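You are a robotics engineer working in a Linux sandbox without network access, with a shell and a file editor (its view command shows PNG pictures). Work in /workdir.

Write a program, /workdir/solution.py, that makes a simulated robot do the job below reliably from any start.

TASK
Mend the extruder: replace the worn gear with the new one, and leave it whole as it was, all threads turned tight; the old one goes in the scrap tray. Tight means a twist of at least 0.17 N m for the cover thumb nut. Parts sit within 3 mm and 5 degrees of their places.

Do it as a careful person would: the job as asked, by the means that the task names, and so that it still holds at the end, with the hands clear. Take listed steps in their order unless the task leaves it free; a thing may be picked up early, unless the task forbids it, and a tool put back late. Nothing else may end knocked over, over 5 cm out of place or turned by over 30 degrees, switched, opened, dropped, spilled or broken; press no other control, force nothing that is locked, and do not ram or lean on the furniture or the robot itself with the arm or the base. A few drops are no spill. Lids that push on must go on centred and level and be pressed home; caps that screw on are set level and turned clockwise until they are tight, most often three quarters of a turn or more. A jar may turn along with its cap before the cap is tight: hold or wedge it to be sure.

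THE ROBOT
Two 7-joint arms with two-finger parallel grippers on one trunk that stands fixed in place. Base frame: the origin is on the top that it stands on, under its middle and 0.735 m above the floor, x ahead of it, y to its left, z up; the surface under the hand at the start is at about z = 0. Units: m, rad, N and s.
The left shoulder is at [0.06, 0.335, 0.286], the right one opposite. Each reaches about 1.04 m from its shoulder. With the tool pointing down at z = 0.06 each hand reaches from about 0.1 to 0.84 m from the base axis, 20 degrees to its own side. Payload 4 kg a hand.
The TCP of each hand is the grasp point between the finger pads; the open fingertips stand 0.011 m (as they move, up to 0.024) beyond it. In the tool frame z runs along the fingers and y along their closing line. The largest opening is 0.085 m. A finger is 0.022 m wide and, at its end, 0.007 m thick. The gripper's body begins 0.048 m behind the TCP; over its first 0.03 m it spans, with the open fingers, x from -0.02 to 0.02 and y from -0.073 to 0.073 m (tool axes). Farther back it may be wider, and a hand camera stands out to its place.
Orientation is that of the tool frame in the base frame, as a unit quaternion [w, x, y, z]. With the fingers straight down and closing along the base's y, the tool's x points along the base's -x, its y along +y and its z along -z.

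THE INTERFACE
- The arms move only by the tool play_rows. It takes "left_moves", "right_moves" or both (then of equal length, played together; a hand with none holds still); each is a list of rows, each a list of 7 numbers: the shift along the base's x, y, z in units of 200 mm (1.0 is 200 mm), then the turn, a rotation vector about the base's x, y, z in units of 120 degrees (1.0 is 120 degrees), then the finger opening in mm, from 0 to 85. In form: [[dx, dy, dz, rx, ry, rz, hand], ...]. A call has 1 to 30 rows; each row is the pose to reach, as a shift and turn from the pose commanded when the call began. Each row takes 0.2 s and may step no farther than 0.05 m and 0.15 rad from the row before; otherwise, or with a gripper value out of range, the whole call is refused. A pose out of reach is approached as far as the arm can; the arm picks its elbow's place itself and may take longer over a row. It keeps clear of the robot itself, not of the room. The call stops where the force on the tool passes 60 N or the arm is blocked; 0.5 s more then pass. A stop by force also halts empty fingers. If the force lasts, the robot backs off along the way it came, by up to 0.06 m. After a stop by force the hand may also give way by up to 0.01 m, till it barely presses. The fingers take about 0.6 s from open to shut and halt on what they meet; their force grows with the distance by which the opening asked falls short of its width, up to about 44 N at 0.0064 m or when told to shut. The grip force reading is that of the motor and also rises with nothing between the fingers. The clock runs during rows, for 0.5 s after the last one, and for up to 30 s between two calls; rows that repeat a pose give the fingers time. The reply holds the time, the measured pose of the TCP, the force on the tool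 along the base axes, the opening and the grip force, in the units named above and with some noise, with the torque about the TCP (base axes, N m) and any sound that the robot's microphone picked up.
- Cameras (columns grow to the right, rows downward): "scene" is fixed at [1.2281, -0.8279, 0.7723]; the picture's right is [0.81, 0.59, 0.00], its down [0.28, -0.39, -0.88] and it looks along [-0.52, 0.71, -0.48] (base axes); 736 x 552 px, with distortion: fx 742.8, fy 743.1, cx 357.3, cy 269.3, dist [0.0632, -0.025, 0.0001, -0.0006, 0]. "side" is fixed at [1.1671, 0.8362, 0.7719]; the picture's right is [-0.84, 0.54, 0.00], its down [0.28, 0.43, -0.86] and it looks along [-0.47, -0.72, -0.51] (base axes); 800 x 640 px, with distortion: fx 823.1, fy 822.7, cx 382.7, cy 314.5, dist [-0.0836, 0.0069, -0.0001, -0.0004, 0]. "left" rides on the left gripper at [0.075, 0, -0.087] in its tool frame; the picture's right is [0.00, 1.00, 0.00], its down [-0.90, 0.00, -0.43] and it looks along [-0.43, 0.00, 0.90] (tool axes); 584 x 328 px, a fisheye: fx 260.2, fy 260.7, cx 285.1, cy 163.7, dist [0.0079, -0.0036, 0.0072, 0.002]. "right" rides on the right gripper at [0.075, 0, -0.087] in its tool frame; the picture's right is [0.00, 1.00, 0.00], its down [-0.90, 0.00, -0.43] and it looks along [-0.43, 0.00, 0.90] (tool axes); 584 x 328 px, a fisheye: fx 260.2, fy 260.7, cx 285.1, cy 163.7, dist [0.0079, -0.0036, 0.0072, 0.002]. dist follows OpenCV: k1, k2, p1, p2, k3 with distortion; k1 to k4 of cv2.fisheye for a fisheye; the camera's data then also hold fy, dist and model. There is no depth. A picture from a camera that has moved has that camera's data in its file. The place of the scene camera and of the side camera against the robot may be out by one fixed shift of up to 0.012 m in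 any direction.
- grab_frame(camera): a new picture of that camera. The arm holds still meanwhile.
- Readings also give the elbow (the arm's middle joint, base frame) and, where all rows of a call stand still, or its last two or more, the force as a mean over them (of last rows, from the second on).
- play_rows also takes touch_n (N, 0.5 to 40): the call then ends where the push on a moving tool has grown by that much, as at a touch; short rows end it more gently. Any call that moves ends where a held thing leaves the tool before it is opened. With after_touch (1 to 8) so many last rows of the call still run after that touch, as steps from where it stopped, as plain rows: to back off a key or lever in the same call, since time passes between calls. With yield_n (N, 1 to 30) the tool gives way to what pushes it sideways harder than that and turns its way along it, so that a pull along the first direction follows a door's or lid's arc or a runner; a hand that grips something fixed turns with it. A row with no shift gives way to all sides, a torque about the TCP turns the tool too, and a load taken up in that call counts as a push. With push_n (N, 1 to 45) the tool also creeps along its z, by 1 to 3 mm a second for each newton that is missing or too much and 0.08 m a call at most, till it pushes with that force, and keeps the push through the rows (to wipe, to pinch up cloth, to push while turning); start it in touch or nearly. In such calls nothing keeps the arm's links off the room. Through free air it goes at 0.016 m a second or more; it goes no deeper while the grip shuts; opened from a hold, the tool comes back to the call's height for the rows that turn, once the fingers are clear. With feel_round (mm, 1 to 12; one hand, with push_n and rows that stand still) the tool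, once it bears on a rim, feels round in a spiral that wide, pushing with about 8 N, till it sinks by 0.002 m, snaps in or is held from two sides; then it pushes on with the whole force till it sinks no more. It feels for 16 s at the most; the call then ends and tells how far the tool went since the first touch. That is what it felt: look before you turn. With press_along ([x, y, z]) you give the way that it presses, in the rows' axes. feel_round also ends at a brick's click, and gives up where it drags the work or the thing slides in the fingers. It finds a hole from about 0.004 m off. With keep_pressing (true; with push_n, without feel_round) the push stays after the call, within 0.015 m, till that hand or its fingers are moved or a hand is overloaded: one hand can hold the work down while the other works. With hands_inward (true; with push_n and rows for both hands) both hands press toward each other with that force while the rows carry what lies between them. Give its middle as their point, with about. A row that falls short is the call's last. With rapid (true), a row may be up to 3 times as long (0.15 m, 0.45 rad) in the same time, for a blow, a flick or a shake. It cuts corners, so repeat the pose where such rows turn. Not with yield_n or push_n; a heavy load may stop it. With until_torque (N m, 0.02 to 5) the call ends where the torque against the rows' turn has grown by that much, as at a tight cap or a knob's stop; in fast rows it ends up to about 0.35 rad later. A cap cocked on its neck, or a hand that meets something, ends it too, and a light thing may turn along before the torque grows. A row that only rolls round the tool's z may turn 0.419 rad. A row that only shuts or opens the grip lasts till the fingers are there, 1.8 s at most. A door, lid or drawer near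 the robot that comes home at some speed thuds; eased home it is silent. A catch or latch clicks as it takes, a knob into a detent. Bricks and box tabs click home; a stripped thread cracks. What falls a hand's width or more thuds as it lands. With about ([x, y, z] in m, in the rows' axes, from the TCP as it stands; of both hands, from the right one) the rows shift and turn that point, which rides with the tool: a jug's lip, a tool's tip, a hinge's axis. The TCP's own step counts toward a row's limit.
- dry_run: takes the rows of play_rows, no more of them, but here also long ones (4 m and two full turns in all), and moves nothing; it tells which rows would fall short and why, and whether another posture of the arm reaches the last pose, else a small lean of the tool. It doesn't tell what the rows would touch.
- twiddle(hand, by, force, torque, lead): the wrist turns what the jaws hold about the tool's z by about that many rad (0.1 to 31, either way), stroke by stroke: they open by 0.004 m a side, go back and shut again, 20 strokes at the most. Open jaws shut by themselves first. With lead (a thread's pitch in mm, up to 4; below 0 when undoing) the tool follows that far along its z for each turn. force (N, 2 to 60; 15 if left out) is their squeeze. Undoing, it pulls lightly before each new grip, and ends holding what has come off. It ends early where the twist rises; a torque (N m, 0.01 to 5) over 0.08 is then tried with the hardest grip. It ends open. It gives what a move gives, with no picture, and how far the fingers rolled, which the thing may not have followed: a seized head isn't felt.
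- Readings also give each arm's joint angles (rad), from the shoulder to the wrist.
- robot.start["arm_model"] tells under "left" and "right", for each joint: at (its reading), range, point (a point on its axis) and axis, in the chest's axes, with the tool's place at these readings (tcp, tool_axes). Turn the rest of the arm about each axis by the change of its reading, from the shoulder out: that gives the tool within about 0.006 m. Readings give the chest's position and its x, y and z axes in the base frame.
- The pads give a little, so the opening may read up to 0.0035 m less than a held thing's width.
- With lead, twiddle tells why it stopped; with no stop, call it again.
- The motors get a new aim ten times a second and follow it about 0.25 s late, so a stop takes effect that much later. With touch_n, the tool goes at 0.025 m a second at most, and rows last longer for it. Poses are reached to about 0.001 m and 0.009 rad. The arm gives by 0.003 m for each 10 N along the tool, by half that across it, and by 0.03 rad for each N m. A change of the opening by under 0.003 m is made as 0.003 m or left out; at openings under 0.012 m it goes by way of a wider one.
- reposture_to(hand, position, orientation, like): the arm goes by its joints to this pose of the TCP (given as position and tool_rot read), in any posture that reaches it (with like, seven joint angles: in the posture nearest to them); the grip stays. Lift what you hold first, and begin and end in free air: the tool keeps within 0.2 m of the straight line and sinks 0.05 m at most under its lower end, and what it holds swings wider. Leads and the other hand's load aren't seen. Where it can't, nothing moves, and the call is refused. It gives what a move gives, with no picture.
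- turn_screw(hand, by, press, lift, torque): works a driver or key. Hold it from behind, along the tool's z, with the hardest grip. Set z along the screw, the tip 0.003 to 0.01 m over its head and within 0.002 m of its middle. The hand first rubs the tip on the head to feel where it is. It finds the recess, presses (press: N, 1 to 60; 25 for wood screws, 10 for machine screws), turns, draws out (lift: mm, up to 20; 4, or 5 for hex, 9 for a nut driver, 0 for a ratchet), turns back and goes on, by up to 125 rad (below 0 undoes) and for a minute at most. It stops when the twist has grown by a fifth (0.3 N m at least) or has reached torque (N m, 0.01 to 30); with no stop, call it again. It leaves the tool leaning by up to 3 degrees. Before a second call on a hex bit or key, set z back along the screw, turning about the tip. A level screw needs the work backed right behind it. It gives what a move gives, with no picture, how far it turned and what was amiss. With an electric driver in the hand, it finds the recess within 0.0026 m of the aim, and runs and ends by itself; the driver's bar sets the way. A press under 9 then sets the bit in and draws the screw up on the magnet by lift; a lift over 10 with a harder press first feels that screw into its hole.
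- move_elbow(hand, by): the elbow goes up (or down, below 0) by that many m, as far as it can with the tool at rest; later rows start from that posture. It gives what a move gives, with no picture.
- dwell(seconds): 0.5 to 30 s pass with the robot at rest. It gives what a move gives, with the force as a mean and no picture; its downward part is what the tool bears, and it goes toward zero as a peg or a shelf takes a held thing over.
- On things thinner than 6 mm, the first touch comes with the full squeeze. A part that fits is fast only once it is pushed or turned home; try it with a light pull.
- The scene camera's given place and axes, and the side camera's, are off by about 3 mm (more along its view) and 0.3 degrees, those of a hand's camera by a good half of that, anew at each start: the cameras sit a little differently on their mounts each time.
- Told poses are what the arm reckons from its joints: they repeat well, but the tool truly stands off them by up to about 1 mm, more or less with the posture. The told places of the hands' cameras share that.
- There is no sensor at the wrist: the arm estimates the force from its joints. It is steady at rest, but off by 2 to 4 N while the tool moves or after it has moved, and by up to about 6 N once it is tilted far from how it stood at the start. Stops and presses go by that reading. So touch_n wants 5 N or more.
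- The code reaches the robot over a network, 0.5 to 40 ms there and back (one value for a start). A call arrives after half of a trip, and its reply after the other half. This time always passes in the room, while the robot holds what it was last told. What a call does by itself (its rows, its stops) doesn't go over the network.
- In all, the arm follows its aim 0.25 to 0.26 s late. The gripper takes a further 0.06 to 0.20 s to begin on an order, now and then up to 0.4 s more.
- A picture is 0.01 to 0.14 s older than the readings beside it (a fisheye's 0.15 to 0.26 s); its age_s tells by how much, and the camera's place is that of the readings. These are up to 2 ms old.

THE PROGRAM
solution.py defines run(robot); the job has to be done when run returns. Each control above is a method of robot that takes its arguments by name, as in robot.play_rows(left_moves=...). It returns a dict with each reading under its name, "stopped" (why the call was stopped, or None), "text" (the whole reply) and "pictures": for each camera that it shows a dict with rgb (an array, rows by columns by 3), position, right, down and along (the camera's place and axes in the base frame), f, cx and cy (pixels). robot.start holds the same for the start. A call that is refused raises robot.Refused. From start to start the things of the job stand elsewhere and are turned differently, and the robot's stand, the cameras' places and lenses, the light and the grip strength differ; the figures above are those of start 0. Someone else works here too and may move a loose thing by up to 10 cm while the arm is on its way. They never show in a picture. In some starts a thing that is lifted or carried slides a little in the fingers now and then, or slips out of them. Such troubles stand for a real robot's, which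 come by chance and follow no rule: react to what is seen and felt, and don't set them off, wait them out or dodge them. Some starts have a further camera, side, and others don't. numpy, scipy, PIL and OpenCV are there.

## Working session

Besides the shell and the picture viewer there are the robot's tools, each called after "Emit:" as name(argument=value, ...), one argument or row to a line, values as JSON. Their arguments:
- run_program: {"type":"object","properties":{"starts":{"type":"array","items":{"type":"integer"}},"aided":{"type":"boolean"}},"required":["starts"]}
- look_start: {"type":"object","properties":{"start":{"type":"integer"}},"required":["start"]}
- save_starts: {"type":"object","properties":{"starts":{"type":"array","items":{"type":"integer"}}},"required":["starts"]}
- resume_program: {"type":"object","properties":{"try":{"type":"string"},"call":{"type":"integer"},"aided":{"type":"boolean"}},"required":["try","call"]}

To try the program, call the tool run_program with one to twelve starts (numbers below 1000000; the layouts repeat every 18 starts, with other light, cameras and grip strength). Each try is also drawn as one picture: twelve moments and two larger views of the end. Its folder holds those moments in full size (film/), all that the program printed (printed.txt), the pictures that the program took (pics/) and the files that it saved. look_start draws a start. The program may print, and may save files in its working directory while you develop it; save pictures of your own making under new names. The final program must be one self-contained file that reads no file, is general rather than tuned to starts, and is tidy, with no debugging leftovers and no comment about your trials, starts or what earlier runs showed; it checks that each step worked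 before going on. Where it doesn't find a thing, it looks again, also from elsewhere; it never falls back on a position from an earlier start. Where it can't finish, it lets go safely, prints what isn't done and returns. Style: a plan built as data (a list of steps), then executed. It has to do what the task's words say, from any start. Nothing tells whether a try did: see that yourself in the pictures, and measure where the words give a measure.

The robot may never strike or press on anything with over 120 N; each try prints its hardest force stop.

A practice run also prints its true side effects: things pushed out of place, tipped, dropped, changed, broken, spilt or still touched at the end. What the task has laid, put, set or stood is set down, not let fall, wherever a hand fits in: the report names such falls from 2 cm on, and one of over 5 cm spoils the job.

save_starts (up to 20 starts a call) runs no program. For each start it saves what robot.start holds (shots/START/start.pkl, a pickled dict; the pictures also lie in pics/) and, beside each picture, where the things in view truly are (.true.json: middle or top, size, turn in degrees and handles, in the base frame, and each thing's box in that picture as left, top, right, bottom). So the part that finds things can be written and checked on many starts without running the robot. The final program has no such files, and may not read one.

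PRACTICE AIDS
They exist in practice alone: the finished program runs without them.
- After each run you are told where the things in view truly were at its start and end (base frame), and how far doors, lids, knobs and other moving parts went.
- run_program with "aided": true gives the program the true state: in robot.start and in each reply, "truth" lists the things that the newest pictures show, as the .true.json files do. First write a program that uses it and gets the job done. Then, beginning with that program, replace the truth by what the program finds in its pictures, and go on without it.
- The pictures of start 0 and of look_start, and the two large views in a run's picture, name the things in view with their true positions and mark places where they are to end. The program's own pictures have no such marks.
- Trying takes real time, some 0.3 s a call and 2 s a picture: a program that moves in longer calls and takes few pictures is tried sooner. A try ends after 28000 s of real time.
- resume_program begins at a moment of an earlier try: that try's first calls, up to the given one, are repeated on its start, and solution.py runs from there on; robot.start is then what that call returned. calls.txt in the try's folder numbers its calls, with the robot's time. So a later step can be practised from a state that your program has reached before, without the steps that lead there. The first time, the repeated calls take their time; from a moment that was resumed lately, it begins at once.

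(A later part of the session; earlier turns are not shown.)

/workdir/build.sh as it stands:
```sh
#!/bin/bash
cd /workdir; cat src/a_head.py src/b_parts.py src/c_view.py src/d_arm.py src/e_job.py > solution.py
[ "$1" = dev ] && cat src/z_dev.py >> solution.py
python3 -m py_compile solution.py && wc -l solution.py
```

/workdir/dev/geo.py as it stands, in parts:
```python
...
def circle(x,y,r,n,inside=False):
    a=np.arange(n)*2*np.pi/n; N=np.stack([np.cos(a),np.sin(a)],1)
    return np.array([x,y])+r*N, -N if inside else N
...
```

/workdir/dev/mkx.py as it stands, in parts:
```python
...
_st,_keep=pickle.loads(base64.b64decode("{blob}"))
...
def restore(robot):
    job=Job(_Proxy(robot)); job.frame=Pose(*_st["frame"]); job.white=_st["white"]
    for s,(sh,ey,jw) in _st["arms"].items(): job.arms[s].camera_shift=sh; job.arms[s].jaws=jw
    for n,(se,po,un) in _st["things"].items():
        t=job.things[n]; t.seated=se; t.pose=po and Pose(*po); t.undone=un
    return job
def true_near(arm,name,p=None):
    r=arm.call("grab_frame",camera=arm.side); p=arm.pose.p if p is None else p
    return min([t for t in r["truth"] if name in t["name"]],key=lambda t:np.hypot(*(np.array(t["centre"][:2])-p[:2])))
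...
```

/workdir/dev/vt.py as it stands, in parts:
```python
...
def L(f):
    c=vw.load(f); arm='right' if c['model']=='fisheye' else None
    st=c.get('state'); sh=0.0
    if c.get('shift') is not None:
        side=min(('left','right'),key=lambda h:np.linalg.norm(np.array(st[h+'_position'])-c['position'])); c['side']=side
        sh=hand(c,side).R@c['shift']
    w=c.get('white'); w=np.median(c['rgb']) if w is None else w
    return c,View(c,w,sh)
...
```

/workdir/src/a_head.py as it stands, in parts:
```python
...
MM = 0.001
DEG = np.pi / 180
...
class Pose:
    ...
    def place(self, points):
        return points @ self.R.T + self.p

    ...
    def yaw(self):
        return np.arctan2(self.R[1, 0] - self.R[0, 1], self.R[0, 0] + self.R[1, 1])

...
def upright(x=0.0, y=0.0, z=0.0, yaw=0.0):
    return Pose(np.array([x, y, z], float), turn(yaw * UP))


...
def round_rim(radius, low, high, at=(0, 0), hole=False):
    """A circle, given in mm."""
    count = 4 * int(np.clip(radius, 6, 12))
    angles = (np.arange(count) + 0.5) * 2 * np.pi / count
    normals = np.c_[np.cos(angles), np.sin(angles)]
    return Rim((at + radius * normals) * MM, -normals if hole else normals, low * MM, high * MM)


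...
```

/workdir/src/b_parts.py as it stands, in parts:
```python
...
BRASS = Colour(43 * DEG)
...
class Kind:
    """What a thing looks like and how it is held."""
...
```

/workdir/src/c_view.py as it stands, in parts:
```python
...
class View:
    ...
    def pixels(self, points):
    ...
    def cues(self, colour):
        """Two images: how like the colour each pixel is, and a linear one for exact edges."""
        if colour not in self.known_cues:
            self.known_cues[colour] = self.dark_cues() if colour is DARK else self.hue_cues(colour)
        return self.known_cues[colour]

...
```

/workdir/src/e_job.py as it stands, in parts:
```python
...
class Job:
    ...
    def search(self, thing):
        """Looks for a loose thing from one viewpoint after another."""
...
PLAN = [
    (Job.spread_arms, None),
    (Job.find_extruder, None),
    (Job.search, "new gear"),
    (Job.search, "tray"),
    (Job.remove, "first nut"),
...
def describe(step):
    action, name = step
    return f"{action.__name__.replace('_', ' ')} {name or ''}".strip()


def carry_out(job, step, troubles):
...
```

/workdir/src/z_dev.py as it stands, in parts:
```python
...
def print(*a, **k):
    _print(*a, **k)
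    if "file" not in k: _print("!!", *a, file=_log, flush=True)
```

```bash
cd /workdir; python3 - <<'EOF'
s=open('dev/mkx.py').read()
s=s.replace("t.undone=un\n","t.undone=un\n    for n,i in _st.get('postures',{{}}).items(): job.things[n].kind=job.things[n].postures[i]\n")
s=s.replace("def true_near(","""def go_on(job,robot,first,last=None):
    names=[describe(s) for s in PLAN]; troubles=(Setback,robot.Refused)
    for step in PLAN[names.index(first):names.index(last)+1 if last else None]:
        if not carry_out(job,step,troubles): print("FAILED",describe(step)); break
    else: print("done")
    carry_out(job,(Job.recover,None),troubles); carry_out(job,(Job.withdraw,None),troubles)
def true_near(""")
open('dev/mkx.py','w').write(s)
EOF
cat > dev/x.py <<'EOF'
def run(robot):
    job = restore(robot); b = job.things["bearing"]; b.lost = True; b.pose = upright(0.50, -0.07, 0.011)
    go_on(job, robot, "install bearing", "install cover")
EOF
python3 dev/mkx.py 026_start0 332 0 dev/x.py
```

```text
1508 solution.py
```

Emit:
resume_program(
  try="026_start0",
  call=366,
  aided=true,
)

```text
start 0: the program crashed; ended at 582 s after 2 calls; force stops 0; side effects: none; picture: runs/027_start0/film.png
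truly, at the start (base frame, m): new gear middle [0.652, -0.092, 0.024], turned 102.0 degrees; idler arm middle [0.58, -0.049, 0.086], turned 90.0 degrees; shaft bearing middle [0.57, -0.07, 0.099], turned 90.0 degrees; gear cover middle [0.57, -0.07, 0.098], turned 90.0 degrees; cover thumb nut middle [0.57, -0.122, 0.108], turned 90.0 degrees; cover thumb nut middle [0.57, -0.018, 0.108], turned 90.0 degrees; worn gear middle [0.57, -0.07, 0.082], turned 90.0 degrees; extruder scrap top [0.645, 0.155, 0.015], turned 90.0 degrees; leaflet middle [0.291, -0.098, 0.133], turned 94.0 degrees; extruder body middle [0.57, -0.07, 0.059], turned 90.0 degrees; extruder service board middle [0.57, -0.07, 0.011], turned 90.0 degrees; scrap tray middle [0.645, 0.155, 0.023], turned 90.0 degrees
truly, at the end (base frame, m): new gear middle [0.57, -0.069, 0.082], turned 37.0 degrees; idler arm middle [0.58, -0.048, 0.086], turned 90.0 degrees; shaft bearing middle [0.495, -0.066, 0.016], turned 90.0 degrees; gear cover middle [0.462, -0.226, 0.023], turned 90.0 degrees; cover thumb nut middle [0.599, -0.162, 0.018], turned 156.0 degrees; cover thumb nut middle [0.574, 0.04, 0.018], turned 174.0 degrees; worn gear middle [0.645, 0.156, 0.028], turned 72.0 degrees; extruder scrap top [0.645, 0.156, 0.015], turned 90.0 degrees; extruder body middle [0.57, -0.069, 0.059], turned 89.0 degrees; extruder service board middle [0.571, -0.069, 0.011], turned 90.0 degrees; leaflet middle [0.291, -0.098, 0.133], turned 94.0 degrees; scrap tray middle [0.645, 0.156, 0.023], turned 90.0 degrees
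Traceback (most recent call last):
  File "solution.py", line 1533, in run
    go_on(job, robot, "install bearing", "install cover")
    ~~~~~^^^^^^^^^^^^^^^^^^^^^^^^^^^^^^^^^^^^^^^^^^^^^^^^
  File "solution.py", line 1525, in go_on
    if not carry_out(job,step,troubles): print("FAILED",describe(step)); break
           ~~~~~~~~~^^^^^^^^^^^^^^^^^^^
  File "solution.py", line 1504, in carry_out
    return _carry(job, step, troubles)
  File "solution.py", line 1421, in carry_out
    action(job, *[job.things[name]] if name else [])
    ~~~~~~^^^^^^^^^^^^^^^^^^^^^^^^^^^^^^^^^^^^^^^^^^
  File "solution.py", line 1331, in install
    self.insert(thing, lambda hand: arm.feel_down(hand, 5 * MM, 8, kind.lead_in) < 4 * MM)
    ~~~~~~~~~~~^^^^^^^^^^^^^^^^^^^^^^^^^^^^^^^^^^^^^^^^^^^^^^^^^^^^^^^^^^^^^^^^^^^^^^^^^^^
  File "solution.py", line 1174, in insert
    self.take(thing, arm)
    ~~~~~~~~~^^^^^^^^^^^^
  File "solution.py", line 1127, in take
    self.take_loose(thing, arm)
    ~~~~~~~~~~~~~~~^^^^^^^^^^^^
  File "solution.py", line 1059, in take_loose
    arm, grasp, hand = self.hover_over(thing, wished)
                       ~~~~~~~~~~~~~~~^^^^^^^^^^^^^^^
  File "solution.py", line 1049, in hover_over
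    grasp, hand, room = self.best_grasp(arm, thing)
                        ~~~~~~~~~~~~~~~^^^^^^^^^^^^
  File "solution.py", line 1476, in outer
    out = inner(self, *a, **k); LOG("    =", name, show(self, out, *a)); return out
                                                   ~~~~^^^^^^^^^^^^^^^
  File "solution.py", line 1485, in <lambda>
    _wrap(Job, "best_grasp", lambda j, o, arm, t: f"{t.kind.grasps.index(o[0])} {_p(o[1])} room {o[2]*1000:.0f}")
                                                     ~~~~~~~~~~~~~~~~~~~^^^^^^
ValueError: tuple.index(x): x not in tuple
```

```bash
cd /workdir; dev/lg 027_start0 0 40 150
```

```text
STEP install bearing call 0
  #1 r glide  (499.3 -90.2 199.1) yaw-90.3 F(-2 0 0) Tz-0.02 o=85.2/0 w=0.93 ez=0.64 
  #2 PIC p001 right
    = spot bearing r330 (495.4 -64.4 11.0) yaw-0.5 m1.17
```

```bash
cd /workdir; sed -i 's/{t.kind.grasps.index(o\[0\])} /{t.kind.grasps.index(o[0]) if o[0] in t.kind.grasps else "lean"} /; s/else "lean"}/else -1}/' src/z_dev.py; python3 dev/mkx.py 026_start0 332 0 dev/x.py
```

```text
1508 solution.py
```

Emit:
resume_program(
  try="026_start0",
  call=366,
  aided=true,
)

```text
start 0: the program ran to its end; ended at 662 s after 67 calls; force stops 0; side effects: none; picture: runs/028_start0/film.png
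truly, at the start (base frame, m): new gear middle [0.652, -0.092, 0.024], turned 102.0 degrees; idler arm middle [0.58, -0.049, 0.086], turned 90.0 degrees; shaft bearing middle [0.57, -0.07, 0.099], turned 90.0 degrees; gear cover middle [0.57, -0.07, 0.098], turned 90.0 degrees; cover thumb nut middle [0.57, -0.122, 0.108], turned 90.0 degrees; cover thumb nut middle [0.57, -0.018, 0.108], turned 90.0 degrees; worn gear middle [0.57, -0.07, 0.082], turned 90.0 degrees; extruder scrap top [0.645, 0.155, 0.015], turned 90.0 degrees; leaflet middle [0.291, -0.098, 0.133], turned 94.0 degrees; extruder body middle [0.57, -0.07, 0.059], turned 90.0 degrees; extruder service board middle [0.57, -0.07, 0.011], turned 90.0 degrees; scrap tray middle [0.645, 0.155, 0.023], turned 90.0 degrees
truly, at the end (base frame, m): new gear middle [0.57, -0.069, 0.082], turned 37.0 degrees; idler arm middle [0.58, -0.048, 0.086], turned 90.0 degrees; shaft bearing middle [0.571, -0.069, 0.099], turned -179.0 degrees; gear cover middle [0.571, -0.069, 0.098], turned 90.0 degrees; cover thumb nut middle [0.599, -0.162, 0.018], turned 156.0 degrees; cover thumb nut middle [0.574, 0.04, 0.018], turned 174.0 degrees; worn gear middle [0.645, 0.156, 0.028], turned 72.0 degrees; extruder scrap top [0.645, 0.156, 0.015], turned 90.0 degrees; leaflet middle [0.291, -0.098, 0.133], turned 94.0 degrees; scrap tray middle [0.645, 0.156, 0.023], turned 90.0 degrees
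done
```

```bash
cd /workdir; dev/lg 028_start0 0 32 150
```

```text
STEP install bearing call 0
  #1 r glide  (499.6 -90.1 199.1) yaw-90.4 F(-1 0 -0) Tz0.02 o=85.2/0 w=0.92 ez=0.64 
  #2 PIC p001 right
    = spot bearing r330 (494.8 -64.4 11.0) yaw-0.5 m1.01
    = best_grasp -1 (489.7 -64.4 38.0) yaw179.5 tilt25.0 room 19
  #3 r roll<travel  (499.6 -90.0 199.6) yaw176.6 F(-1 0 -1) Tz0.04 o=41.7/0 w=-0.04 ez=0.60 
  #4 r glide  (489.5 -64.2 167.6) yaw179.8 tilt25.1 F(-0 -1 -0) Tz0.22 o=41.7/0 w=-0.07 ez=0.62 
  #5 r glide  (489.5 -64.7 82.7) yaw179.6 tilt25.1 F(1 -2 -0) Tz0.26 o=41.7/0 w=0.08 ez=0.60 
  #6 PIC p002 right
    = spot bearing r20 None
    = spot bearing r110 None
  #7 r glide  (489.7 -64.7 168.0) yaw179.5 F(-0 -0 0) Tz0.01 o=41.7/0 w=-0.18 ez=0.61 
  #8 r roll<travel  (490.0 -65.0 167.8) yaw-87.7 F(1 -1 -0) Tz0.01 o=41.7/0 w=0.76 ez=0.62 
  #9 r glide  (495.2 -84.4 200.1) yaw-89.8 F(-2 -0 -3) Tz0.00 o=41.7/0 w=0.78 ez=0.63 
  #10 PIC p003 right
    = spot bearing r330 (495.1 -64.0 11.0) yaw-0.5 m1.12
  #11 r roll<travel  (494.7 -84.0 200.3) yaw176.8 tilt0.5 F(-0 -2 -1) Tz0.05 o=41.7/0 w=-0.21 ez=0.63 
  #12 r glide  (489.9 -64.0 168.0) yaw179.3 tilt25.0 F(0 -1 -1) Tz0.21 o=41.7/0 w=-0.39 ez=0.65 
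  #13 r glide  (489.9 -64.0 82.4) yaw179.3 tilt25.0 F(1 -1 0) Tz0.14 o=41.7/0 w=-0.33 ez=0.61 
  #14 r feel_down {7} (490.1 -64.0 38.0) yaw179.3 tilt25.0 F(0 -2 0) Tz0.22 o=41.7/0 w=-0.32 ez=0.59 
    = feel_down short -0.0
  #15 r set_jaws<close_on  (490.2 -63.9 38.4) yaw179.3 tilt25.0 F(0 -2 1) Tz0.26 o=27.9/44 w=-0.32 ez=0.59 
  #16 r glide  (490.0 -64.2 68.6) yaw179.3 tilt25.0 F(0 -2 -0) Tz0.21 o=27.9/44 w=-0.33 ez=0.61 
  #17 PIC p004 right
      truth in hand shaft bearing (7.1 -0.2 -27.1) tilt 0
    = grip_seen bearing depth0 (7.2 -0.3 -26.9) yaw-179.8 tilt25.0
  #18 r glide  (490.0 -64.2 168.3) yaw179.5 F(-1 0 -1) Tz-0.06 o=27.9/44 w=-0.41 ez=0.63 
    = free_place (-97.0 3.0 11.0) yaw0.0
  #19 r roll<travel  (490.5 -64.4 167.6) yaw-91.6 F(-0 -2 -0) Tz0.06 o=27.9/44 w=0.48 ez=0.59 
  #20 r glide  (473.7 -69.2 168.0) yaw-90.7 tilt25.1 F(1 -0 -1) Tz0.02 o=27.9/44 w=0.69 ez=0.58 
  #21 r glide  (473.6 -69.2 78.3) yaw-90.7 tilt25.0 F(-1 -1 -2) Tz-0.15 o=27.9/44 w=0.64 ez=0.54 
  #22 PIC p005 right
      truth in hand shaft bearing (6.8 -0.5 -26.9) tilt 0
  #23 r feel_down {6} (474.7 -69.6 47.7) yaw-90.7 tilt25.0 F(1 -1 -0) Tz-0.03 o=27.9/44 w=0.63 ez=0.53 
  #24 r feel_down {6} (473.9 -69.5 38.3) yaw-90.7 tilt25.0 F(1 -3 -1) Tz0.10 o=27.9/44 w=0.63 ez=0.52 ['row 8: TOUCH']
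    = feel_down short -0.1
  #25 r set_jaws<let_go  (473.9 -69.5 38.3) yaw-90.7 tilt25.0 F(2 -2 -2) Tz0.08 o=42.3/0 w=0.63 ez=0.52 
  #26 r glide  (474.5 -69.7 83.3) yaw-90.7 tilt24.9 F(1 -0 -1) Tz-0.04 o=42.3/0 w=0.65 ez=0.55 
  #27 PIC p006 right
    = spot bearing r20 None
    = spot bearing r110 None
  #28 r glide  (473.8 -69.4 168.2) yaw-90.6 F(-0 -1 -1) Tz-0.12 o=42.3/0 w=0.51 ez=0.60 
  #29 r glide  (473.9 -84.5 200.1) yaw-90.2 F(0 -1 -0) Tz0.00 o=42.3/0 w=0.57 ez=0.62 
  #30 PIC p007 right
    = spot bearing r330 (473.4 -62.3 11.0) yaw-0.5 m1.50
    = best_grasp 0 (473.4 -62.3 35.5) yaw-90.5 room 16
  #31 r glide  (473.3 -62.3 168.2) yaw-90.2 F(-0 -0 -1) Tz-0.02 o=42.3/0 w=0.49 ez=0.60 
  #32 r glide  (473.6 -62.0 80.3) yaw-90.6 F(-0 -1 0) Tz-0.05 o=42.3/0 w=0.41 ez=0.57 
```

```bash
cd /workdir; ./build.sh dev; cat dev/inject.py >> solution.py
```

```text
1508 solution.py
```

Emit:
run_program(
  starts=[13,14,1,2,4,5,6,7],
  aided=true,
)

```text
start 13: the program ran to its end; ended at 780 s after 537 calls; force stops 0; side effects: none; picture: runs/029_start13/film.png
truly, at the start (base frame, m): new gear middle [0.466, -0.094, 0.024], turned 59.0 degrees; idler arm middle [0.579, -0.049, 0.086], turned 90.0 degrees; shaft bearing middle [0.57, -0.07, 0.099], turned 90.0 degrees; gear cover middle [0.57, -0.07, 0.098], turned 90.0 degrees; cover thumb nut middle [0.57, -0.122, 0.108], turned 90.0 degrees; cover thumb nut middle [0.57, -0.018, 0.108], turned 90.0 degrees; worn gear middle [0.57, -0.07, 0.082], turned 90.0 degrees; extruder scrap top [0.473, 0.095, 0.015], turned -152.0 degrees; scrap tray middle [0.473, 0.095, 0.023], turned -152.0 degrees; leaflet middle [0.269, -0.09, 0.133], turned 97.0 degrees; extruder body middle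 [0.57, -0.07, 0.059], turned 90.0 degrees; extruder service board middle [0.57, -0.07, 0.011], turned 90.0 degrees
truly, at the end (base frame, m): new gear middle [0.573, -0.069, 0.082], turned 55.0 degrees; idler arm middle [0.665, -0.2, 0.017], turned 90.0 degrees; shaft bearing middle [0.473, -0.037, 0.016], turned 90.0 degrees; gear cover middle [0.467, -0.22, 0.023], turned 90.0 degrees; cover thumb nut middle [0.594, -0.158, 0.018], turned 177.0 degrees; cover thumb nut middle [0.571, 0.052, 0.018], turned 158.0 degrees; worn gear middle [0.473, 0.096, 0.028], turned 82.0 degrees; extruder scrap top [0.473, 0.095, 0.015], turned -152.0 degrees; leaflet middle [0.269, -0.09, 0.133], turned 97.0 degrees; scrap tray middle [0.473, 0.095, 0.023], turned -152.0 degrees
remove first nut: the first nut slipped out of the fingers
remove cover: the cover slipped out of the fingers
install idler: the idler slipped out of the fingers
install idler: the idler is not in its seat
install idler: the idler did not go into its seat
install idler: the idler did not go into its seat
install idler: the idler did not go into its seat
install idler: the idler did not go into its seat
install idler: the idler did not go into its seat
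Not done: install idler, install bearing, install cover, start thread first nut, tighten first nut, check cover, start thread second nut, tighten second nut, inspect

start 14: the program ran to its end; ended at 1032 s after 602 calls; force stops 0; side effects: none; picture: runs/029_start14/film.png
truly, at the start (base frame, m): new gear middle [0.408, 0.058, 0.024], turned -172.0 degrees; idler arm middle [0.529, 0.001, 0.086], turned 90.0 degrees; shaft bearing middle [0.52, -0.02, 0.099], turned 90.0 degrees; gear cover middle [0.52, -0.02, 0.098], turned 90.0 degrees; cover thumb nut middle [0.52, -0.072, 0.108], turned 90.0 degrees; cover thumb nut middle [0.52, 0.032, 0.108], turned 90.0 degrees; worn gear middle [0.52, -0.02, 0.082], turned 90.0 degrees; extruder scrap top [0.595, 0.205, 0.015], turned 90.0 degrees; leaflet middle [0.228, -0.036, 0.133], turned 83.0 degrees; scrap tray middle [0.595, 0.205, 0.023], turned 90.0 degrees; extruder body middle [0.52, -0.02, 0.059], turned 90.0 degrees; extruder service board middle [0.52, -0.02, 0.011], turned 90.0 degrees
truly, at the end (base frame, m): new gear middle [0.52, -0.022, 0.082], turned -162.0 degrees; idler arm middle [0.529, -0.001, 0.086], turned 89.0 degrees; shaft bearing middle [0.52, -0.022, 0.099], turned 179.0 degrees; gear cover middle [0.519, -0.022, 0.098], turned 89.0 degrees; cover thumb nut middle [0.519, -0.074, 0.108], turned 87.0 degrees; cover thumb nut middle [0.52, 0.03, 0.108], turned 14.0 degrees; worn gear middle [0.596, 0.204, 0.028], turned 109.0 degrees; extruder scrap top [0.595, 0.205, 0.015], turned 90.0 degrees; scrap tray middle [0.595, 0.205, 0.023], turned 90.0 degrees
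remove cover: the cover slipped out of the fingers
remove bearing: the bearing slipped out of the fingers
scrap worn gear: the worn gear slipped out of the fingers
install idler: the idler slipped out of the fingers
install idler: the idler is not in its seat
start thread second nut: the second nut slipped out of the fingers
start thread second nut: the second nut is not in its seat
The extruder is whole again with its new gear, and the worn gear is in the tray.

start 1: the program ran to its end; ended at 1047 s after 706 calls; force stops 0; side effects: none; picture: runs/029_start1/film.png
truly, at the start (base frame, m): new gear middle [0.472, -0.012, 0.024], turned -68.0 degrees; idler arm middle [0.58, -0.049, 0.086], turned 90.0 degrees; shaft bearing middle [0.57, -0.07, 0.099], turned 90.0 degrees; gear cover middle [0.57, -0.07, 0.098], turned 90.0 degrees; cover thumb nut middle [0.57, -0.122, 0.108], turned 90.0 degrees; cover thumb nut middle [0.57, -0.018, 0.108], turned 90.0 degrees; worn gear middle [0.57, -0.07, 0.082], turned 90.0 degrees; extruder scrap top [0.645, 0.155, 0.015], turned 90.0 degrees; leaflet middle [0.282, -0.069, 0.133], turned 88.0 degrees; scrap tray middle [0.645, 0.155, 0.023], turned 90.0 degrees; extruder body middle [0.57, -0.07, 0.059], turned 90.0 degrees; extruder service board middle [0.57, -0.07, 0.011], turned 90.0 degrees
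truly, at the end (base frame, m): new gear middle [0.572, -0.069, 0.082], turned -71.0 degrees; idler arm middle [0.486, 0.03, 0.017], turned 90.0 degrees; shaft bearing middle [0.474, -0.076, 0.016], turned 89.0 degrees; gear cover middle [0.469, -0.22, 0.023], turned 91.0 degrees; cover thumb nut middle [0.613, -0.187, 0.018], turned 163.0 degrees; cover thumb nut middle [0.572, 0.017, 0.018], turned 177.0 degrees; worn gear middle [0.649, 0.153, 0.028], turned 37.0 degrees; extruder scrap top [0.645, 0.155, 0.015], turned 90.0 degrees; leaflet middle [0.282, -0.069, 0.133], turned 88.0 degrees; scrap tray middle [0.645, 0.155, 0.023], turned 90.0 degrees
remove second nut: the second nut slipped out of the fingers
remove cover: the cover slipped out of the fingers
scrap worn gear: the worn gear slipped out of the fingers
install idler: the idler slipped out of the fingers
install idler: the idler is not in its seat
install idler: the idler did not go into its seat
install idler: the idler did not go into its seat
install idler: the idler did not go into its seat
install idler: the idler did not go into its seat
install idler: the idler did not go into its seat
Not done: install idler, install bearing, install cover, start thread first nut, tighten first nut, check cover, start thread second nut, tighten second nut, inspect

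start 2: the program ran to its end; ended at 1051 s after 616 calls; force stops 0; side effects: none; picture: runs/029_start2/film.png
truly, at the start (base frame, m): new gear middle [0.51, 0.254, 0.024], turned -136.0 degrees; idler arm middle [0.579, 0.051, 0.086], turned 90.0 degrees; shaft bearing middle [0.57, 0.03, 0.099], turned 90.0 degrees; gear cover middle [0.57, 0.03, 0.098], turned 90.0 degrees; cover thumb nut middle [0.57, -0.022, 0.108], turned 90.0 degrees; cover thumb nut middle [0.57, 0.082, 0.108], turned 90.0 degrees; worn gear middle [0.57, 0.03, 0.082], turned 90.0 degrees; extruder scrap top [0.645, 0.255, 0.015], turned 90.0 degrees; leaflet middle [0.293, 0.05, 0.133], turned 93.0 degrees; extruder body middle [0.57, 0.03, 0.059], turned 90.0 degrees; extruder service board middle [0.57, 0.03, 0.011], turned 90.0 degrees; scrap tray middle [0.645, 0.255, 0.023], turned 90.0 degrees
truly, at the end (base frame, m): new gear middle [0.57, 0.028, 0.082], turned -108.0 degrees; idler arm middle [0.579, 0.049, 0.086], turned 89.0 degrees; shaft bearing middle [0.57, 0.028, 0.099], turned 14.0 degrees; gear cover middle [0.57, 0.028, 0.098], turned 90.0 degrees; cover thumb nut middle [0.569, -0.024, 0.108], turned 65.0 degrees; cover thumb nut middle [0.57, 0.08, 0.108], turned 7.0 degrees; worn gear middle [0.644, 0.255, 0.028], turned 146.0 degrees; extruder scrap top [0.645, 0.255, 0.015], turned 90.0 degrees; scrap tray middle [0.645, 0.255, 0.023], turned 90.0 degrees; leaflet middle [0.293, 0.05, 0.133], turned 93.0 degrees
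remove cover: the cover slipped out of the fingers
remove bearing: the bearing slipped out of the fingers
install new gear: the fingers did not get hold of the new gear
install new gear: the new gear slipped out of the fingers
install new gear: the new gear is not in its seat
start thread second nut: the second nut slipped out of the fingers
start thread second nut: the second nut is not in its seat
The extruder is whole again with its new gear, and the worn gear is in the tray.

start 4: the program ran to its end; ended at 1038 s after 627 calls; force stops 0; side effects: none; picture: runs/029_start4/film.png
truly, at the start (base frame, m): new gear middle [0.565, 0.11, 0.024], turned 1.0 degrees; idler arm middle [0.58, -0.049, 0.086], turned 90.0 degrees; shaft bearing middle [0.57, -0.07, 0.099], turned 90.0 degrees; gear cover middle [0.57, -0.07, 0.098], turned 90.0 degrees; cover thumb nut middle [0.57, -0.122, 0.108], turned 90.0 degrees; cover thumb nut middle [0.57, -0.018, 0.108], turned 90.0 degrees; worn gear middle [0.57, -0.07, 0.082], turned 90.0 degrees; extruder scrap top [0.645, 0.155, 0.015], turned 90.0 degrees; leaflet middle [0.271, -0.097, 0.133], turned 99.0 degrees; extruder body middle [0.57, -0.07, 0.059], turned 90.0 degrees; extruder service board middle [0.57, -0.07, 0.011], turned 90.0 degrees; scrap tray middle [0.645, 0.155, 0.023], turned 90.0 degrees
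truly, at the end (base frame, m): new gear middle [0.569, -0.072, 0.082], turned 53.0 degrees; idler arm middle [0.58, -0.051, 0.086], turned 89.0 degrees; shaft bearing middle [0.569, -0.072, 0.099], turned 92.0 degrees; gear cover middle [0.569, -0.072, 0.098], turned 88.0 degrees; cover thumb nut middle [0.568, -0.124, 0.108], turned 149.0 degrees; cover thumb nut middle [0.571, -0.02, 0.108], turned 105.0 degrees; worn gear middle [0.646, 0.155, 0.028], turned 54.0 degrees; extruder scrap top [0.645, 0.155, 0.015], turned 90.0 degrees; leaflet middle [0.271, -0.097, 0.133], turned 99.0 degrees; scrap tray middle [0.645, 0.155, 0.023], turned 90.0 degrees
remove bearing: the bearing slipped out of the fingers
scrap worn gear: the worn gear slipped out of the fingers
install idler: the idler slipped out of the fingers
install idler: the idler is not in its seat
start thread first nut: the first nut slipped out of the fingers
start thread first nut: the first nut is not in its seat
The extruder is whole again with its new gear, and the worn gear is in the tray.

start 5: the program ran to its end; ended at 2608 s after 1552 calls; force stops 0; side effects: none; picture: runs/029_start5/film.png
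truly, at the start (base frame, m): new gear middle [0.517, 0.047, 0.024], turned 77.0 degrees; idler arm middle [0.58, -0.099, 0.086], turned 90.0 degrees; shaft bearing middle [0.57, -0.12, 0.099], turned 90.0 degrees; gear cover middle [0.57, -0.12, 0.098], turned 90.0 degrees; cover thumb nut middle [0.57, -0.172, 0.108], turned 90.0 degrees; cover thumb nut middle [0.57, -0.068, 0.108], turned 90.0 degrees; worn gear middle [0.57, -0.12, 0.082], turned 90.0 degrees; extruder scrap top [0.645, 0.105, 0.015], turned 90.0 degrees; extruder body middle [0.57, -0.12, 0.059], turned 90.0 degrees; extruder service board middle [0.57, -0.12, 0.011], turned 90.0 degrees; leaflet middle [0.287, -0.107, 0.133], turned 95.0 degrees; scrap tray middle [0.645, 0.105, 0.023], turned 90.0 degrees
truly, at the end (base frame, m): new gear middle [0.571, -0.121, 0.082], turned 74.0 degrees; idler arm middle [0.58, -0.1, 0.086], turned 91.0 degrees; shaft bearing middle [0.571, -0.121, 0.099], turned 164.0 degrees; gear cover middle [0.571, -0.122, 0.098], turned 90.0 degrees; cover thumb nut middle [0.571, -0.173, 0.108], turned 115.0 degrees; cover thumb nut middle [0.575, -0.036, 0.023], turned -95.0 degrees; worn gear middle [0.645, 0.102, 0.028], turned 108.0 degrees; extruder scrap top [0.645, 0.105, 0.015], turned 90.0 degrees; leaflet middle [0.287, -0.107, 0.133], turned 95.0 degrees; extruder body middle [0.571, -0.121, 0.059], turned 90.0 degrees; extruder service board middle [0.57, -0.12, 0.011], turned 90.0 degrees
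remove bearing: the bearing slipped out of the fingers
scrap worn gear: the worn gear slipped out of the fingers
start thread first nut: the first nut slipped out of the fingers
start thread first nut: the first nut is not in its seat
start thread second nut: the second nut slipped out of the fingers
start thread second nut: the second nut is not in its seat
start thread second nut: the second nut is nowhere to be seen
start thread second nut: the second nut is nowhere to be seen
start thread second nut: the second nut is nowhere to be seen
start thread second nut: the second nut is nowhere to be seen
start thread second nut: the second nut is nowhere to be seen
Not done: start thread second nut, tighten second nut, inspect

start 6: the program ran to its end; ended at 925 s after 545 calls; force stops 0; side effects: none; picture: runs/029_start6/film.png
truly, at the start (base frame, m): new gear middle [0.49, 0.157, 0.024], turned 36.0 degrees; idler arm middle [0.529, 0.001, 0.086], turned 90.0 degrees; shaft bearing middle [0.52, -0.02, 0.099], turned 90.0 degrees; gear cover middle [0.52, -0.02, 0.098], turned 90.0 degrees; cover thumb nut middle [0.52, -0.072, 0.108], turned 90.0 degrees; cover thumb nut middle [0.52, 0.032, 0.108], turned 90.0 degrees; worn gear middle [0.52, -0.02, 0.082], turned 90.0 degrees; extruder scrap top [0.595, 0.205, 0.015], turned 90.0 degrees; extruder body middle [0.52, -0.02, 0.059], turned 90.0 degrees; scrap tray middle [0.595, 0.205, 0.023], turned 90.0 degrees; extruder service board middle [0.52, -0.02, 0.011], turned 90.0 degrees; leaflet middle [0.213, 0.009, 0.133], turned 91.0 degrees
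truly, at the end (base frame, m): new gear middle [0.52, -0.02, 0.082], turned 37.0 degrees; idler arm middle [0.529, 0.0, 0.086], turned 90.0 degrees; shaft bearing middle [0.52, -0.02, 0.099], turned 90.0 degrees; gear cover middle [0.52, -0.021, 0.098], turned 90.0 degrees; cover thumb nut middle [0.519, -0.072, 0.108], turned 1.0 degrees; cover thumb nut middle [0.515, 0.091, 0.023], turned 113.0 degrees; worn gear middle [0.597, 0.203, 0.028], turned 142.0 degrees; extruder scrap top [0.595, 0.205, 0.015], turned 90.0 degrees; scrap tray middle [0.595, 0.205, 0.023], turned 90.0 degrees
remove second nut: the second nut slipped out of the fingers
remove bearing: the bearing slipped out of the fingers
remove idler: the idler slipped out of the fingers
scrap worn gear: the worn gear slipped out of the fingers
install new gear: the new gear slipped out of the fingers
install new gear: the new gear is not in its seat
install cover: the cover slipped out of the fingers
install cover: the cover is not in its seat
start thread second nut: the right hand could not reach its aim
start thread second nut: the right hand could not reach its aim
start thread second nut: the right hand could not reach its aim
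start thread second nut: the right hand could not reach its aim
start thread second nut: the right hand could not reach its aim
start thread second nut: the right hand could not reach its aim
start thread second nut: the right hand could not reach its aim
Not done: start thread second nut, tighten second nut, inspect

start 7: the program ran to its end; ended at 1054 s after 630 calls; force stops 0; side effects: none; picture: runs/029_start7/film.png
truly, at the start (base frame, m): new gear middle [0.467, 0.041, 0.024], turned 147.0 degrees; idler arm middle [0.58, -0.049, 0.086], turned 90.0 degrees; shaft bearing middle [0.57, -0.07, 0.099], turned 90.0 degrees; gear cover middle [0.57, -0.07, 0.098], turned 90.0 degrees; cover thumb nut middle [0.57, -0.122, 0.108], turned 90.0 degrees; cover thumb nut middle [0.57, -0.018, 0.108], turned 90.0 degrees; worn gear middle [0.57, -0.07, 0.082], turned 90.0 degrees; extruder scrap top [0.645, 0.155, 0.015], turned 90.0 degrees; extruder body middle [0.57, -0.07, 0.059], turned 90.0 degrees; extruder service board middle [0.57, -0.07, 0.011], turned 90.0 degrees; leaflet middle [0.271, -0.087, 0.133], turned 90.0 degrees
truly, at the end (base frame, m): new gear middle [0.568, -0.072, 0.082], turned 144.0 degrees; idler arm middle [0.577, -0.051, 0.086], turned 89.0 degrees; shaft bearing middle [0.568, -0.072, 0.099], turned 94.0 degrees; gear cover middle [0.568, -0.072, 0.098], turned 89.0 degrees; cover thumb nut middle [0.568, -0.123, 0.108], turned 119.0 degrees; cover thumb nut middle [0.569, -0.019, 0.108], turned -4.0 degrees; worn gear middle [0.646, 0.155, 0.028], turned 88.0 degrees; extruder scrap top [0.645, 0.155, 0.015], turned 90.0 degrees; leaflet middle [0.271, -0.087, 0.133], turned 90.0 degrees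; scrap tray middle [0.645, 0.155, 0.023], turned 90.0 degrees
remove first nut: the first nut slipped out of the fingers
remove bearing: the bearing slipped out of the fingers
remove idler: the idler slipped out of the fingers
scrap worn gear: the worn gear slipped out of the fingers
install bearing: the fingers did not get hold of the bearing
install cover: the cover slipped out of the fingers
install cover: the cover is not in its seat
start thread second nut: the second nut slipped out of the fingers
start thread second nut: the second nut is not in its seat
The extruder is whole again with its new gear, and the worn gear is in the tray.
```

```bash
cd /workdir; n=$(grep -n "STEP install idler" runs/029_start13/log.txt | cut -d: -f1); grep "check_cover\|measure_ex" runs/029_start13/log.txt | cut -c1-100; sed -n "$n,+135p" runs/029_start13/log.txt | sed 's/ t=[0-9.]*//; s/ tilt0\.[0-4]//g; s/move<//; s/ was (.*//; s/ w=.*ez=0\...//' | grep -v "roll<travel\|PIC\|r glide" | cut -c1-160
```

```text
  #9 t=14.1 r roll<measure_extruder  (567.6 -71.8 152.4) yaw-89.8 tilt0.3 F(1 -2 0) Tz0.13 o=85.3/0 
  #12 t=17.0 r roll<measure_extruder  (567.8 -71.1 152.2) yaw179.5 tilt0.4 F(0 -2 -1) Tz-0.11 o=85.3
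  #15 t=20.4 r roll<measure_extruder  (568.5 -71.4 152.2) yaw90.0 tilt0.2 F(0 0 1) Tz-0.10 o=85.3/0 
    = measure_extruder (569.6 -70.4 0.0) yaw-0.0 tilt0.0 shift (-1.39 1.33 3.92) white {'scene': arr
    = check_cover (568.6 -70.4 0.0) yaw-0.3 tilt0.0
    = check_cover (569.1 -70.6 0.0) yaw0.1 tilt0.0
STEP install idler call 255
    = best_grasp 0 (665.1 -194.6 27.5) yaw-90.5 room 19
    = spot idler r20 (655.0 -193.7 11.0) yaw-0.6 m1.00
  #260 r feel_down {'touch_n': 7} (663.8 -193.8 27.3) yaw-90.6 F(0 -3 2) Tz0.04 o=85.3/0 
    = feel_down short -0.2
  #261 r set_jaws<close_on  (664.1 -193.7 27.8) yaw-90.6 F(1 -3 2) Tz0.06 o=73.3/42 
      truth in hand idler arm (6.1 0.1 -16.5) tilt 0
    = grip_seen idler depth0 (1.0 -9.4 -16.8) yaw90.7 tilt2.1
!! INJECT drop idler (648.4 -183.0 11.0) yaw0.1 tilt2.2 room 24
  #266 r travel<line_up  (657.2 -182.1 168.0) yaw-90.5 F(0 -2 1) Tz0.07 o=0.0/31 ['heard: thud']
!! install idler: the idler slipped out of the fingers
  #268 r set_jaws<recover  (578.2 -44.1 167.8) yaw-90.5 F(1 -2 -0) Tz0.09 o=30.0/0 
  #270 r feel_down {'touch_n': 8} (579.1 -44.1 96.5) yaw-89.7 F(1 -2 3) Tz0.11 o=85.3/0 
    = feel_down short -0.0
  #271 r set_jaws<close_on  (573.2 -42.9 101.2) yaw-89.5 F(-12 -4 11) Tz0.19 o=47.7/43 
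!! install idler: the idler is not in its seat
  #272 r set_jaws<recover  (573.1 -43.0 101.1) yaw-89.5 F(0 -1 0) Tz0.14 o=60.5/0 
      fit 0.48 (464.1 54.0 15.0) yaw12.6
      fit 0.42 (470.8 53.1 15.0) yaw-167.6
      fit 0.41 (463.8 54.0 15.0) yaw12.4
      fit 0.41 (482.0 58.5 15.0) yaw-167.5
      fit 0.45 (463.2 54.0 15.0) yaw12.6
      fit 0.44 (470.7 54.3 15.0) yaw-167.5
    = examine idler False posture 0 (569.0 -44.3 11.0) yaw0.1 rough (450.9 65.2 11.0) yaw-7.4
      fit 0.43 (468.9 51.6 15.0) yaw-167.4
      fit 0.47 (463.2 53.1 15.0) yaw12.6
      fit 0.40 (472.4 53.2 15.0) yaw-167.4
      fit 0.40 (463.2 53.6 15.0) yaw12.6
      fit 0.45 (468.8 52.8 15.0) yaw-167.4
      fit 0.41 (458.2 71.2 15.0) yaw-8.9
    = examine idler False posture 0 (569.0 -44.3 11.0) yaw0.1 rough (468.9 65.2 11.0) yaw172.6
      fit 0.90 (647.2 -182.3 11.0) yaw-1.3
      fit 0.77 (665.2 -183.2 11.0) yaw179.5
      fit 0.73 (646.9 -182.7 11.0) yaw-0.4
      fit 0.74 (665.3 -182.9 11.0) yaw179.6
      fit 0.85 (647.2 -183.1 11.0) yaw-0.3
      fit 0.75 (665.3 -182.6 11.0) yaw-179.3
    = examine idler True posture 0 (647.2 -182.3 11.0) yaw-1.3 rough (643.2 -184.5 11.0) yaw0.1 TRUE idler arm (657.0 -189.0 17.0) tilt 0
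    = best_grasp 0 (656.7 -182.5 27.5) yaw-91.3 room 3
    = spot idler r20 (647.2 -182.6 11.0) yaw-1.3 m1.00
  #310 r feel_down {'touch_n': 7} (657.0 -182.6 27.5) yaw-91.1 F(1 -2 1) Tz0.04 o=85.3/0 
    = feel_down short 0.0
  #311 r set_jaws<close_on  (657.1 -182.6 27.7) yaw-91.5 F(1 -3 2) Tz0.03 o=73.3/43 
      truth in hand idler arm (6.3 -0.0 -17.0) tilt 0
    = grip_seen idler depth0 (1.1 -9.3 -16.7) yaw90.6 tilt2.1
      truth in hand idler arm (6.4 0.2 -16.8) tilt 0
    = grip_seen idler depth0 (0.8 -9.3 -16.7) yaw90.5 tilt2.4
      truth in hand idler arm (6.0 0.3 -17.1) tilt 2
  #319 r feel_down {'touch_n': 8} (578.9 -44.9 110.1) yaw-90.2 tilt2.3 F(0 -2 3) Tz0.17 o=73.3/43 ['stopped in row 6 (right hand): TOUCH']
  #320 r feel_down {'touch_n': 8} (578.9 -44.8 110.1) yaw-90.2 tilt2.3 F(0 -1 3) Tz0.11 o=73.3/42 ['stopped in row 5 (right hand): TOUCH']
    = feel_down short 13.4
  #321 r insert  (578.8 -44.7 115.6) yaw-90.2 tilt2.4 F(-0 -1 -2) Tz-0.06 o=73.3/43 
      truth in hand idler arm (5.8 -0.2 -16.9) tilt 0
    = grip_seen idler depth0 (0.7 -9.4 -16.7) yaw90.6 tilt2.7
      truth in hand idler arm (6.4 0.3 -17.6) tilt 3
  #326 r feel_down {'touch_n': 8} (578.4 -44.4 110.1) yaw-90.6 tilt2.5 F(-0 -1 2) Tz0.26 o=73.3/43 ['stopped in row 7 (right hand): TOUCH']
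  #327 r feel_down {'touch_n': 8} (578.5 -44.3 110.1) yaw-90.6 tilt2.5 F(0 -1 1) Tz0.22 o=73.3/42 ['stopped in row 4 (right hand): TOUCH']
    = feel_down short 13.4
  #328 r insert  (578.7 -44.3 115.5) yaw-90.8 tilt2.5 F(0 0 -1) Tz0.04 o=73.3/43 
      truth in hand idler arm (6.0 0.5 -17.1) tilt 0
    = grip_seen idler depth0 (1.2 -9.7 -16.7) yaw90.6 tilt2.9
      truth in hand idler arm (6.1 0.2 -17.2) tilt 3
  #333 r feel_down {'touch_n': 8} (579.1 -46.9 110.0) yaw-90.4 tilt2.8 F(-0 -1 1) Tz-0.05 o=73.3/43 ['stopped in row 6 (right hand): TOUCH']
  #334 r feel_down {'touch_n': 8} (579.2 -46.6 110.0) yaw-90.4 tilt2.8 F(0 -0 2) Tz0.02 o=73.3/43 ['stopped in row 4 (right hand): TOUCH']
    = feel_down short 13.4
  #335 r insert  (578.7 -46.6 115.4) yaw-90.4 tilt2.8 F(1 -1 -1) Tz0.05 o=73.3/43 
      truth in hand idler arm (5.6 0.1 -16.9) tilt 0
    = grip_seen idler depth0 (0.7 -9.5 -16.7) yaw90.5 tilt2.5
      truth in hand idler arm (6.5 -0.2 -16.9) tilt 2
  #340 r feel_down {'touch_n': 8} (578.5 -41.8 110.4) yaw-90.3 tilt2.3 F(1 -1 2) Tz0.20 o=73.3/43 ['stopped in row 6 (right hand): TOUCH']
```

```bash
cd /workdir; cat > /tmp/t8.py <<'EOF'
exec(open('/workdir/dev/vp.py').read())
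data=[]
for d in sorted(glob.glob('runs/021_*')+glob.glob('runs/020_*')):
    txt=open(d+'/log.txt').read()
    m=re.search(r'STEP install idler call (\d+)(.*?)STEP install bearing',txt,re.S)
    p=re.findall(r'PIC (p\d+) right',m[2])[-1]
    g=re.search(r'STEP install new gear call (\d+)(.*?)STEP install idler',txt,re.S); pg=re.findall(r'PIC (p\d+) right',g[2])[-1]
    f=re.search(r'STEP install cover.*?= check_cover \(([-\d. ]+)\) yaw([-\d.]+)',txt,re.S)
    fr=upright(*np.array(f[1].split(),float)*MM,float(f[2])*DEG)
    data.append((d,pg,p,fr))
def posts(r,low): 
    rims=[round_rim(r,low,95,(0,y)) for y in (-52,52)]
    return Kind(rims[0],rims,.095,BRASS,period=np.pi)
if __name__=='__main__':
    ims=[]
    for d,pg,p,fr in data[::4][:5]:
        c,v=L(f'{d}/{pg}.pkl'); K=posts(6,69); im=vw.gam(c['rgb']); cue=v.cues(BRASS)[1]
        im2=np.dstack([np.uint8(np.clip(cue/.5,0,1)*255)]*3)
        row=[]
        for y in (-.052,.052):
            u,w=v.pixels(fr.place(np.array([0,y,.085]))); h=30; x0,y0=int(u)-h,int(w)-h
            for src in (im,im2):
                o=cv2.resize(src[y0:y0+2*h,x0:x0+2*h],None,fx=4,fy=4,interpolation=cv2.INTER_CUBIC).copy()
                for z in (.069,.095):
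                    for a,b in zip(*v.pixels(fr.place(np.c_[K.details[int(y>0)].points,np.full(24,z)]))): cv2.circle(o,(int((a-x0+.5)*4),int((b-y0+.5)*4)),1,(255,0,255),-1)
                row.append(o)
        ims.append(np.hstack(row))
    cv2.imwrite('v/a.png',np.vstack(ims)[...,::-1])
EOF
python3 /tmp/t8.py
```

```text
(no output)
```

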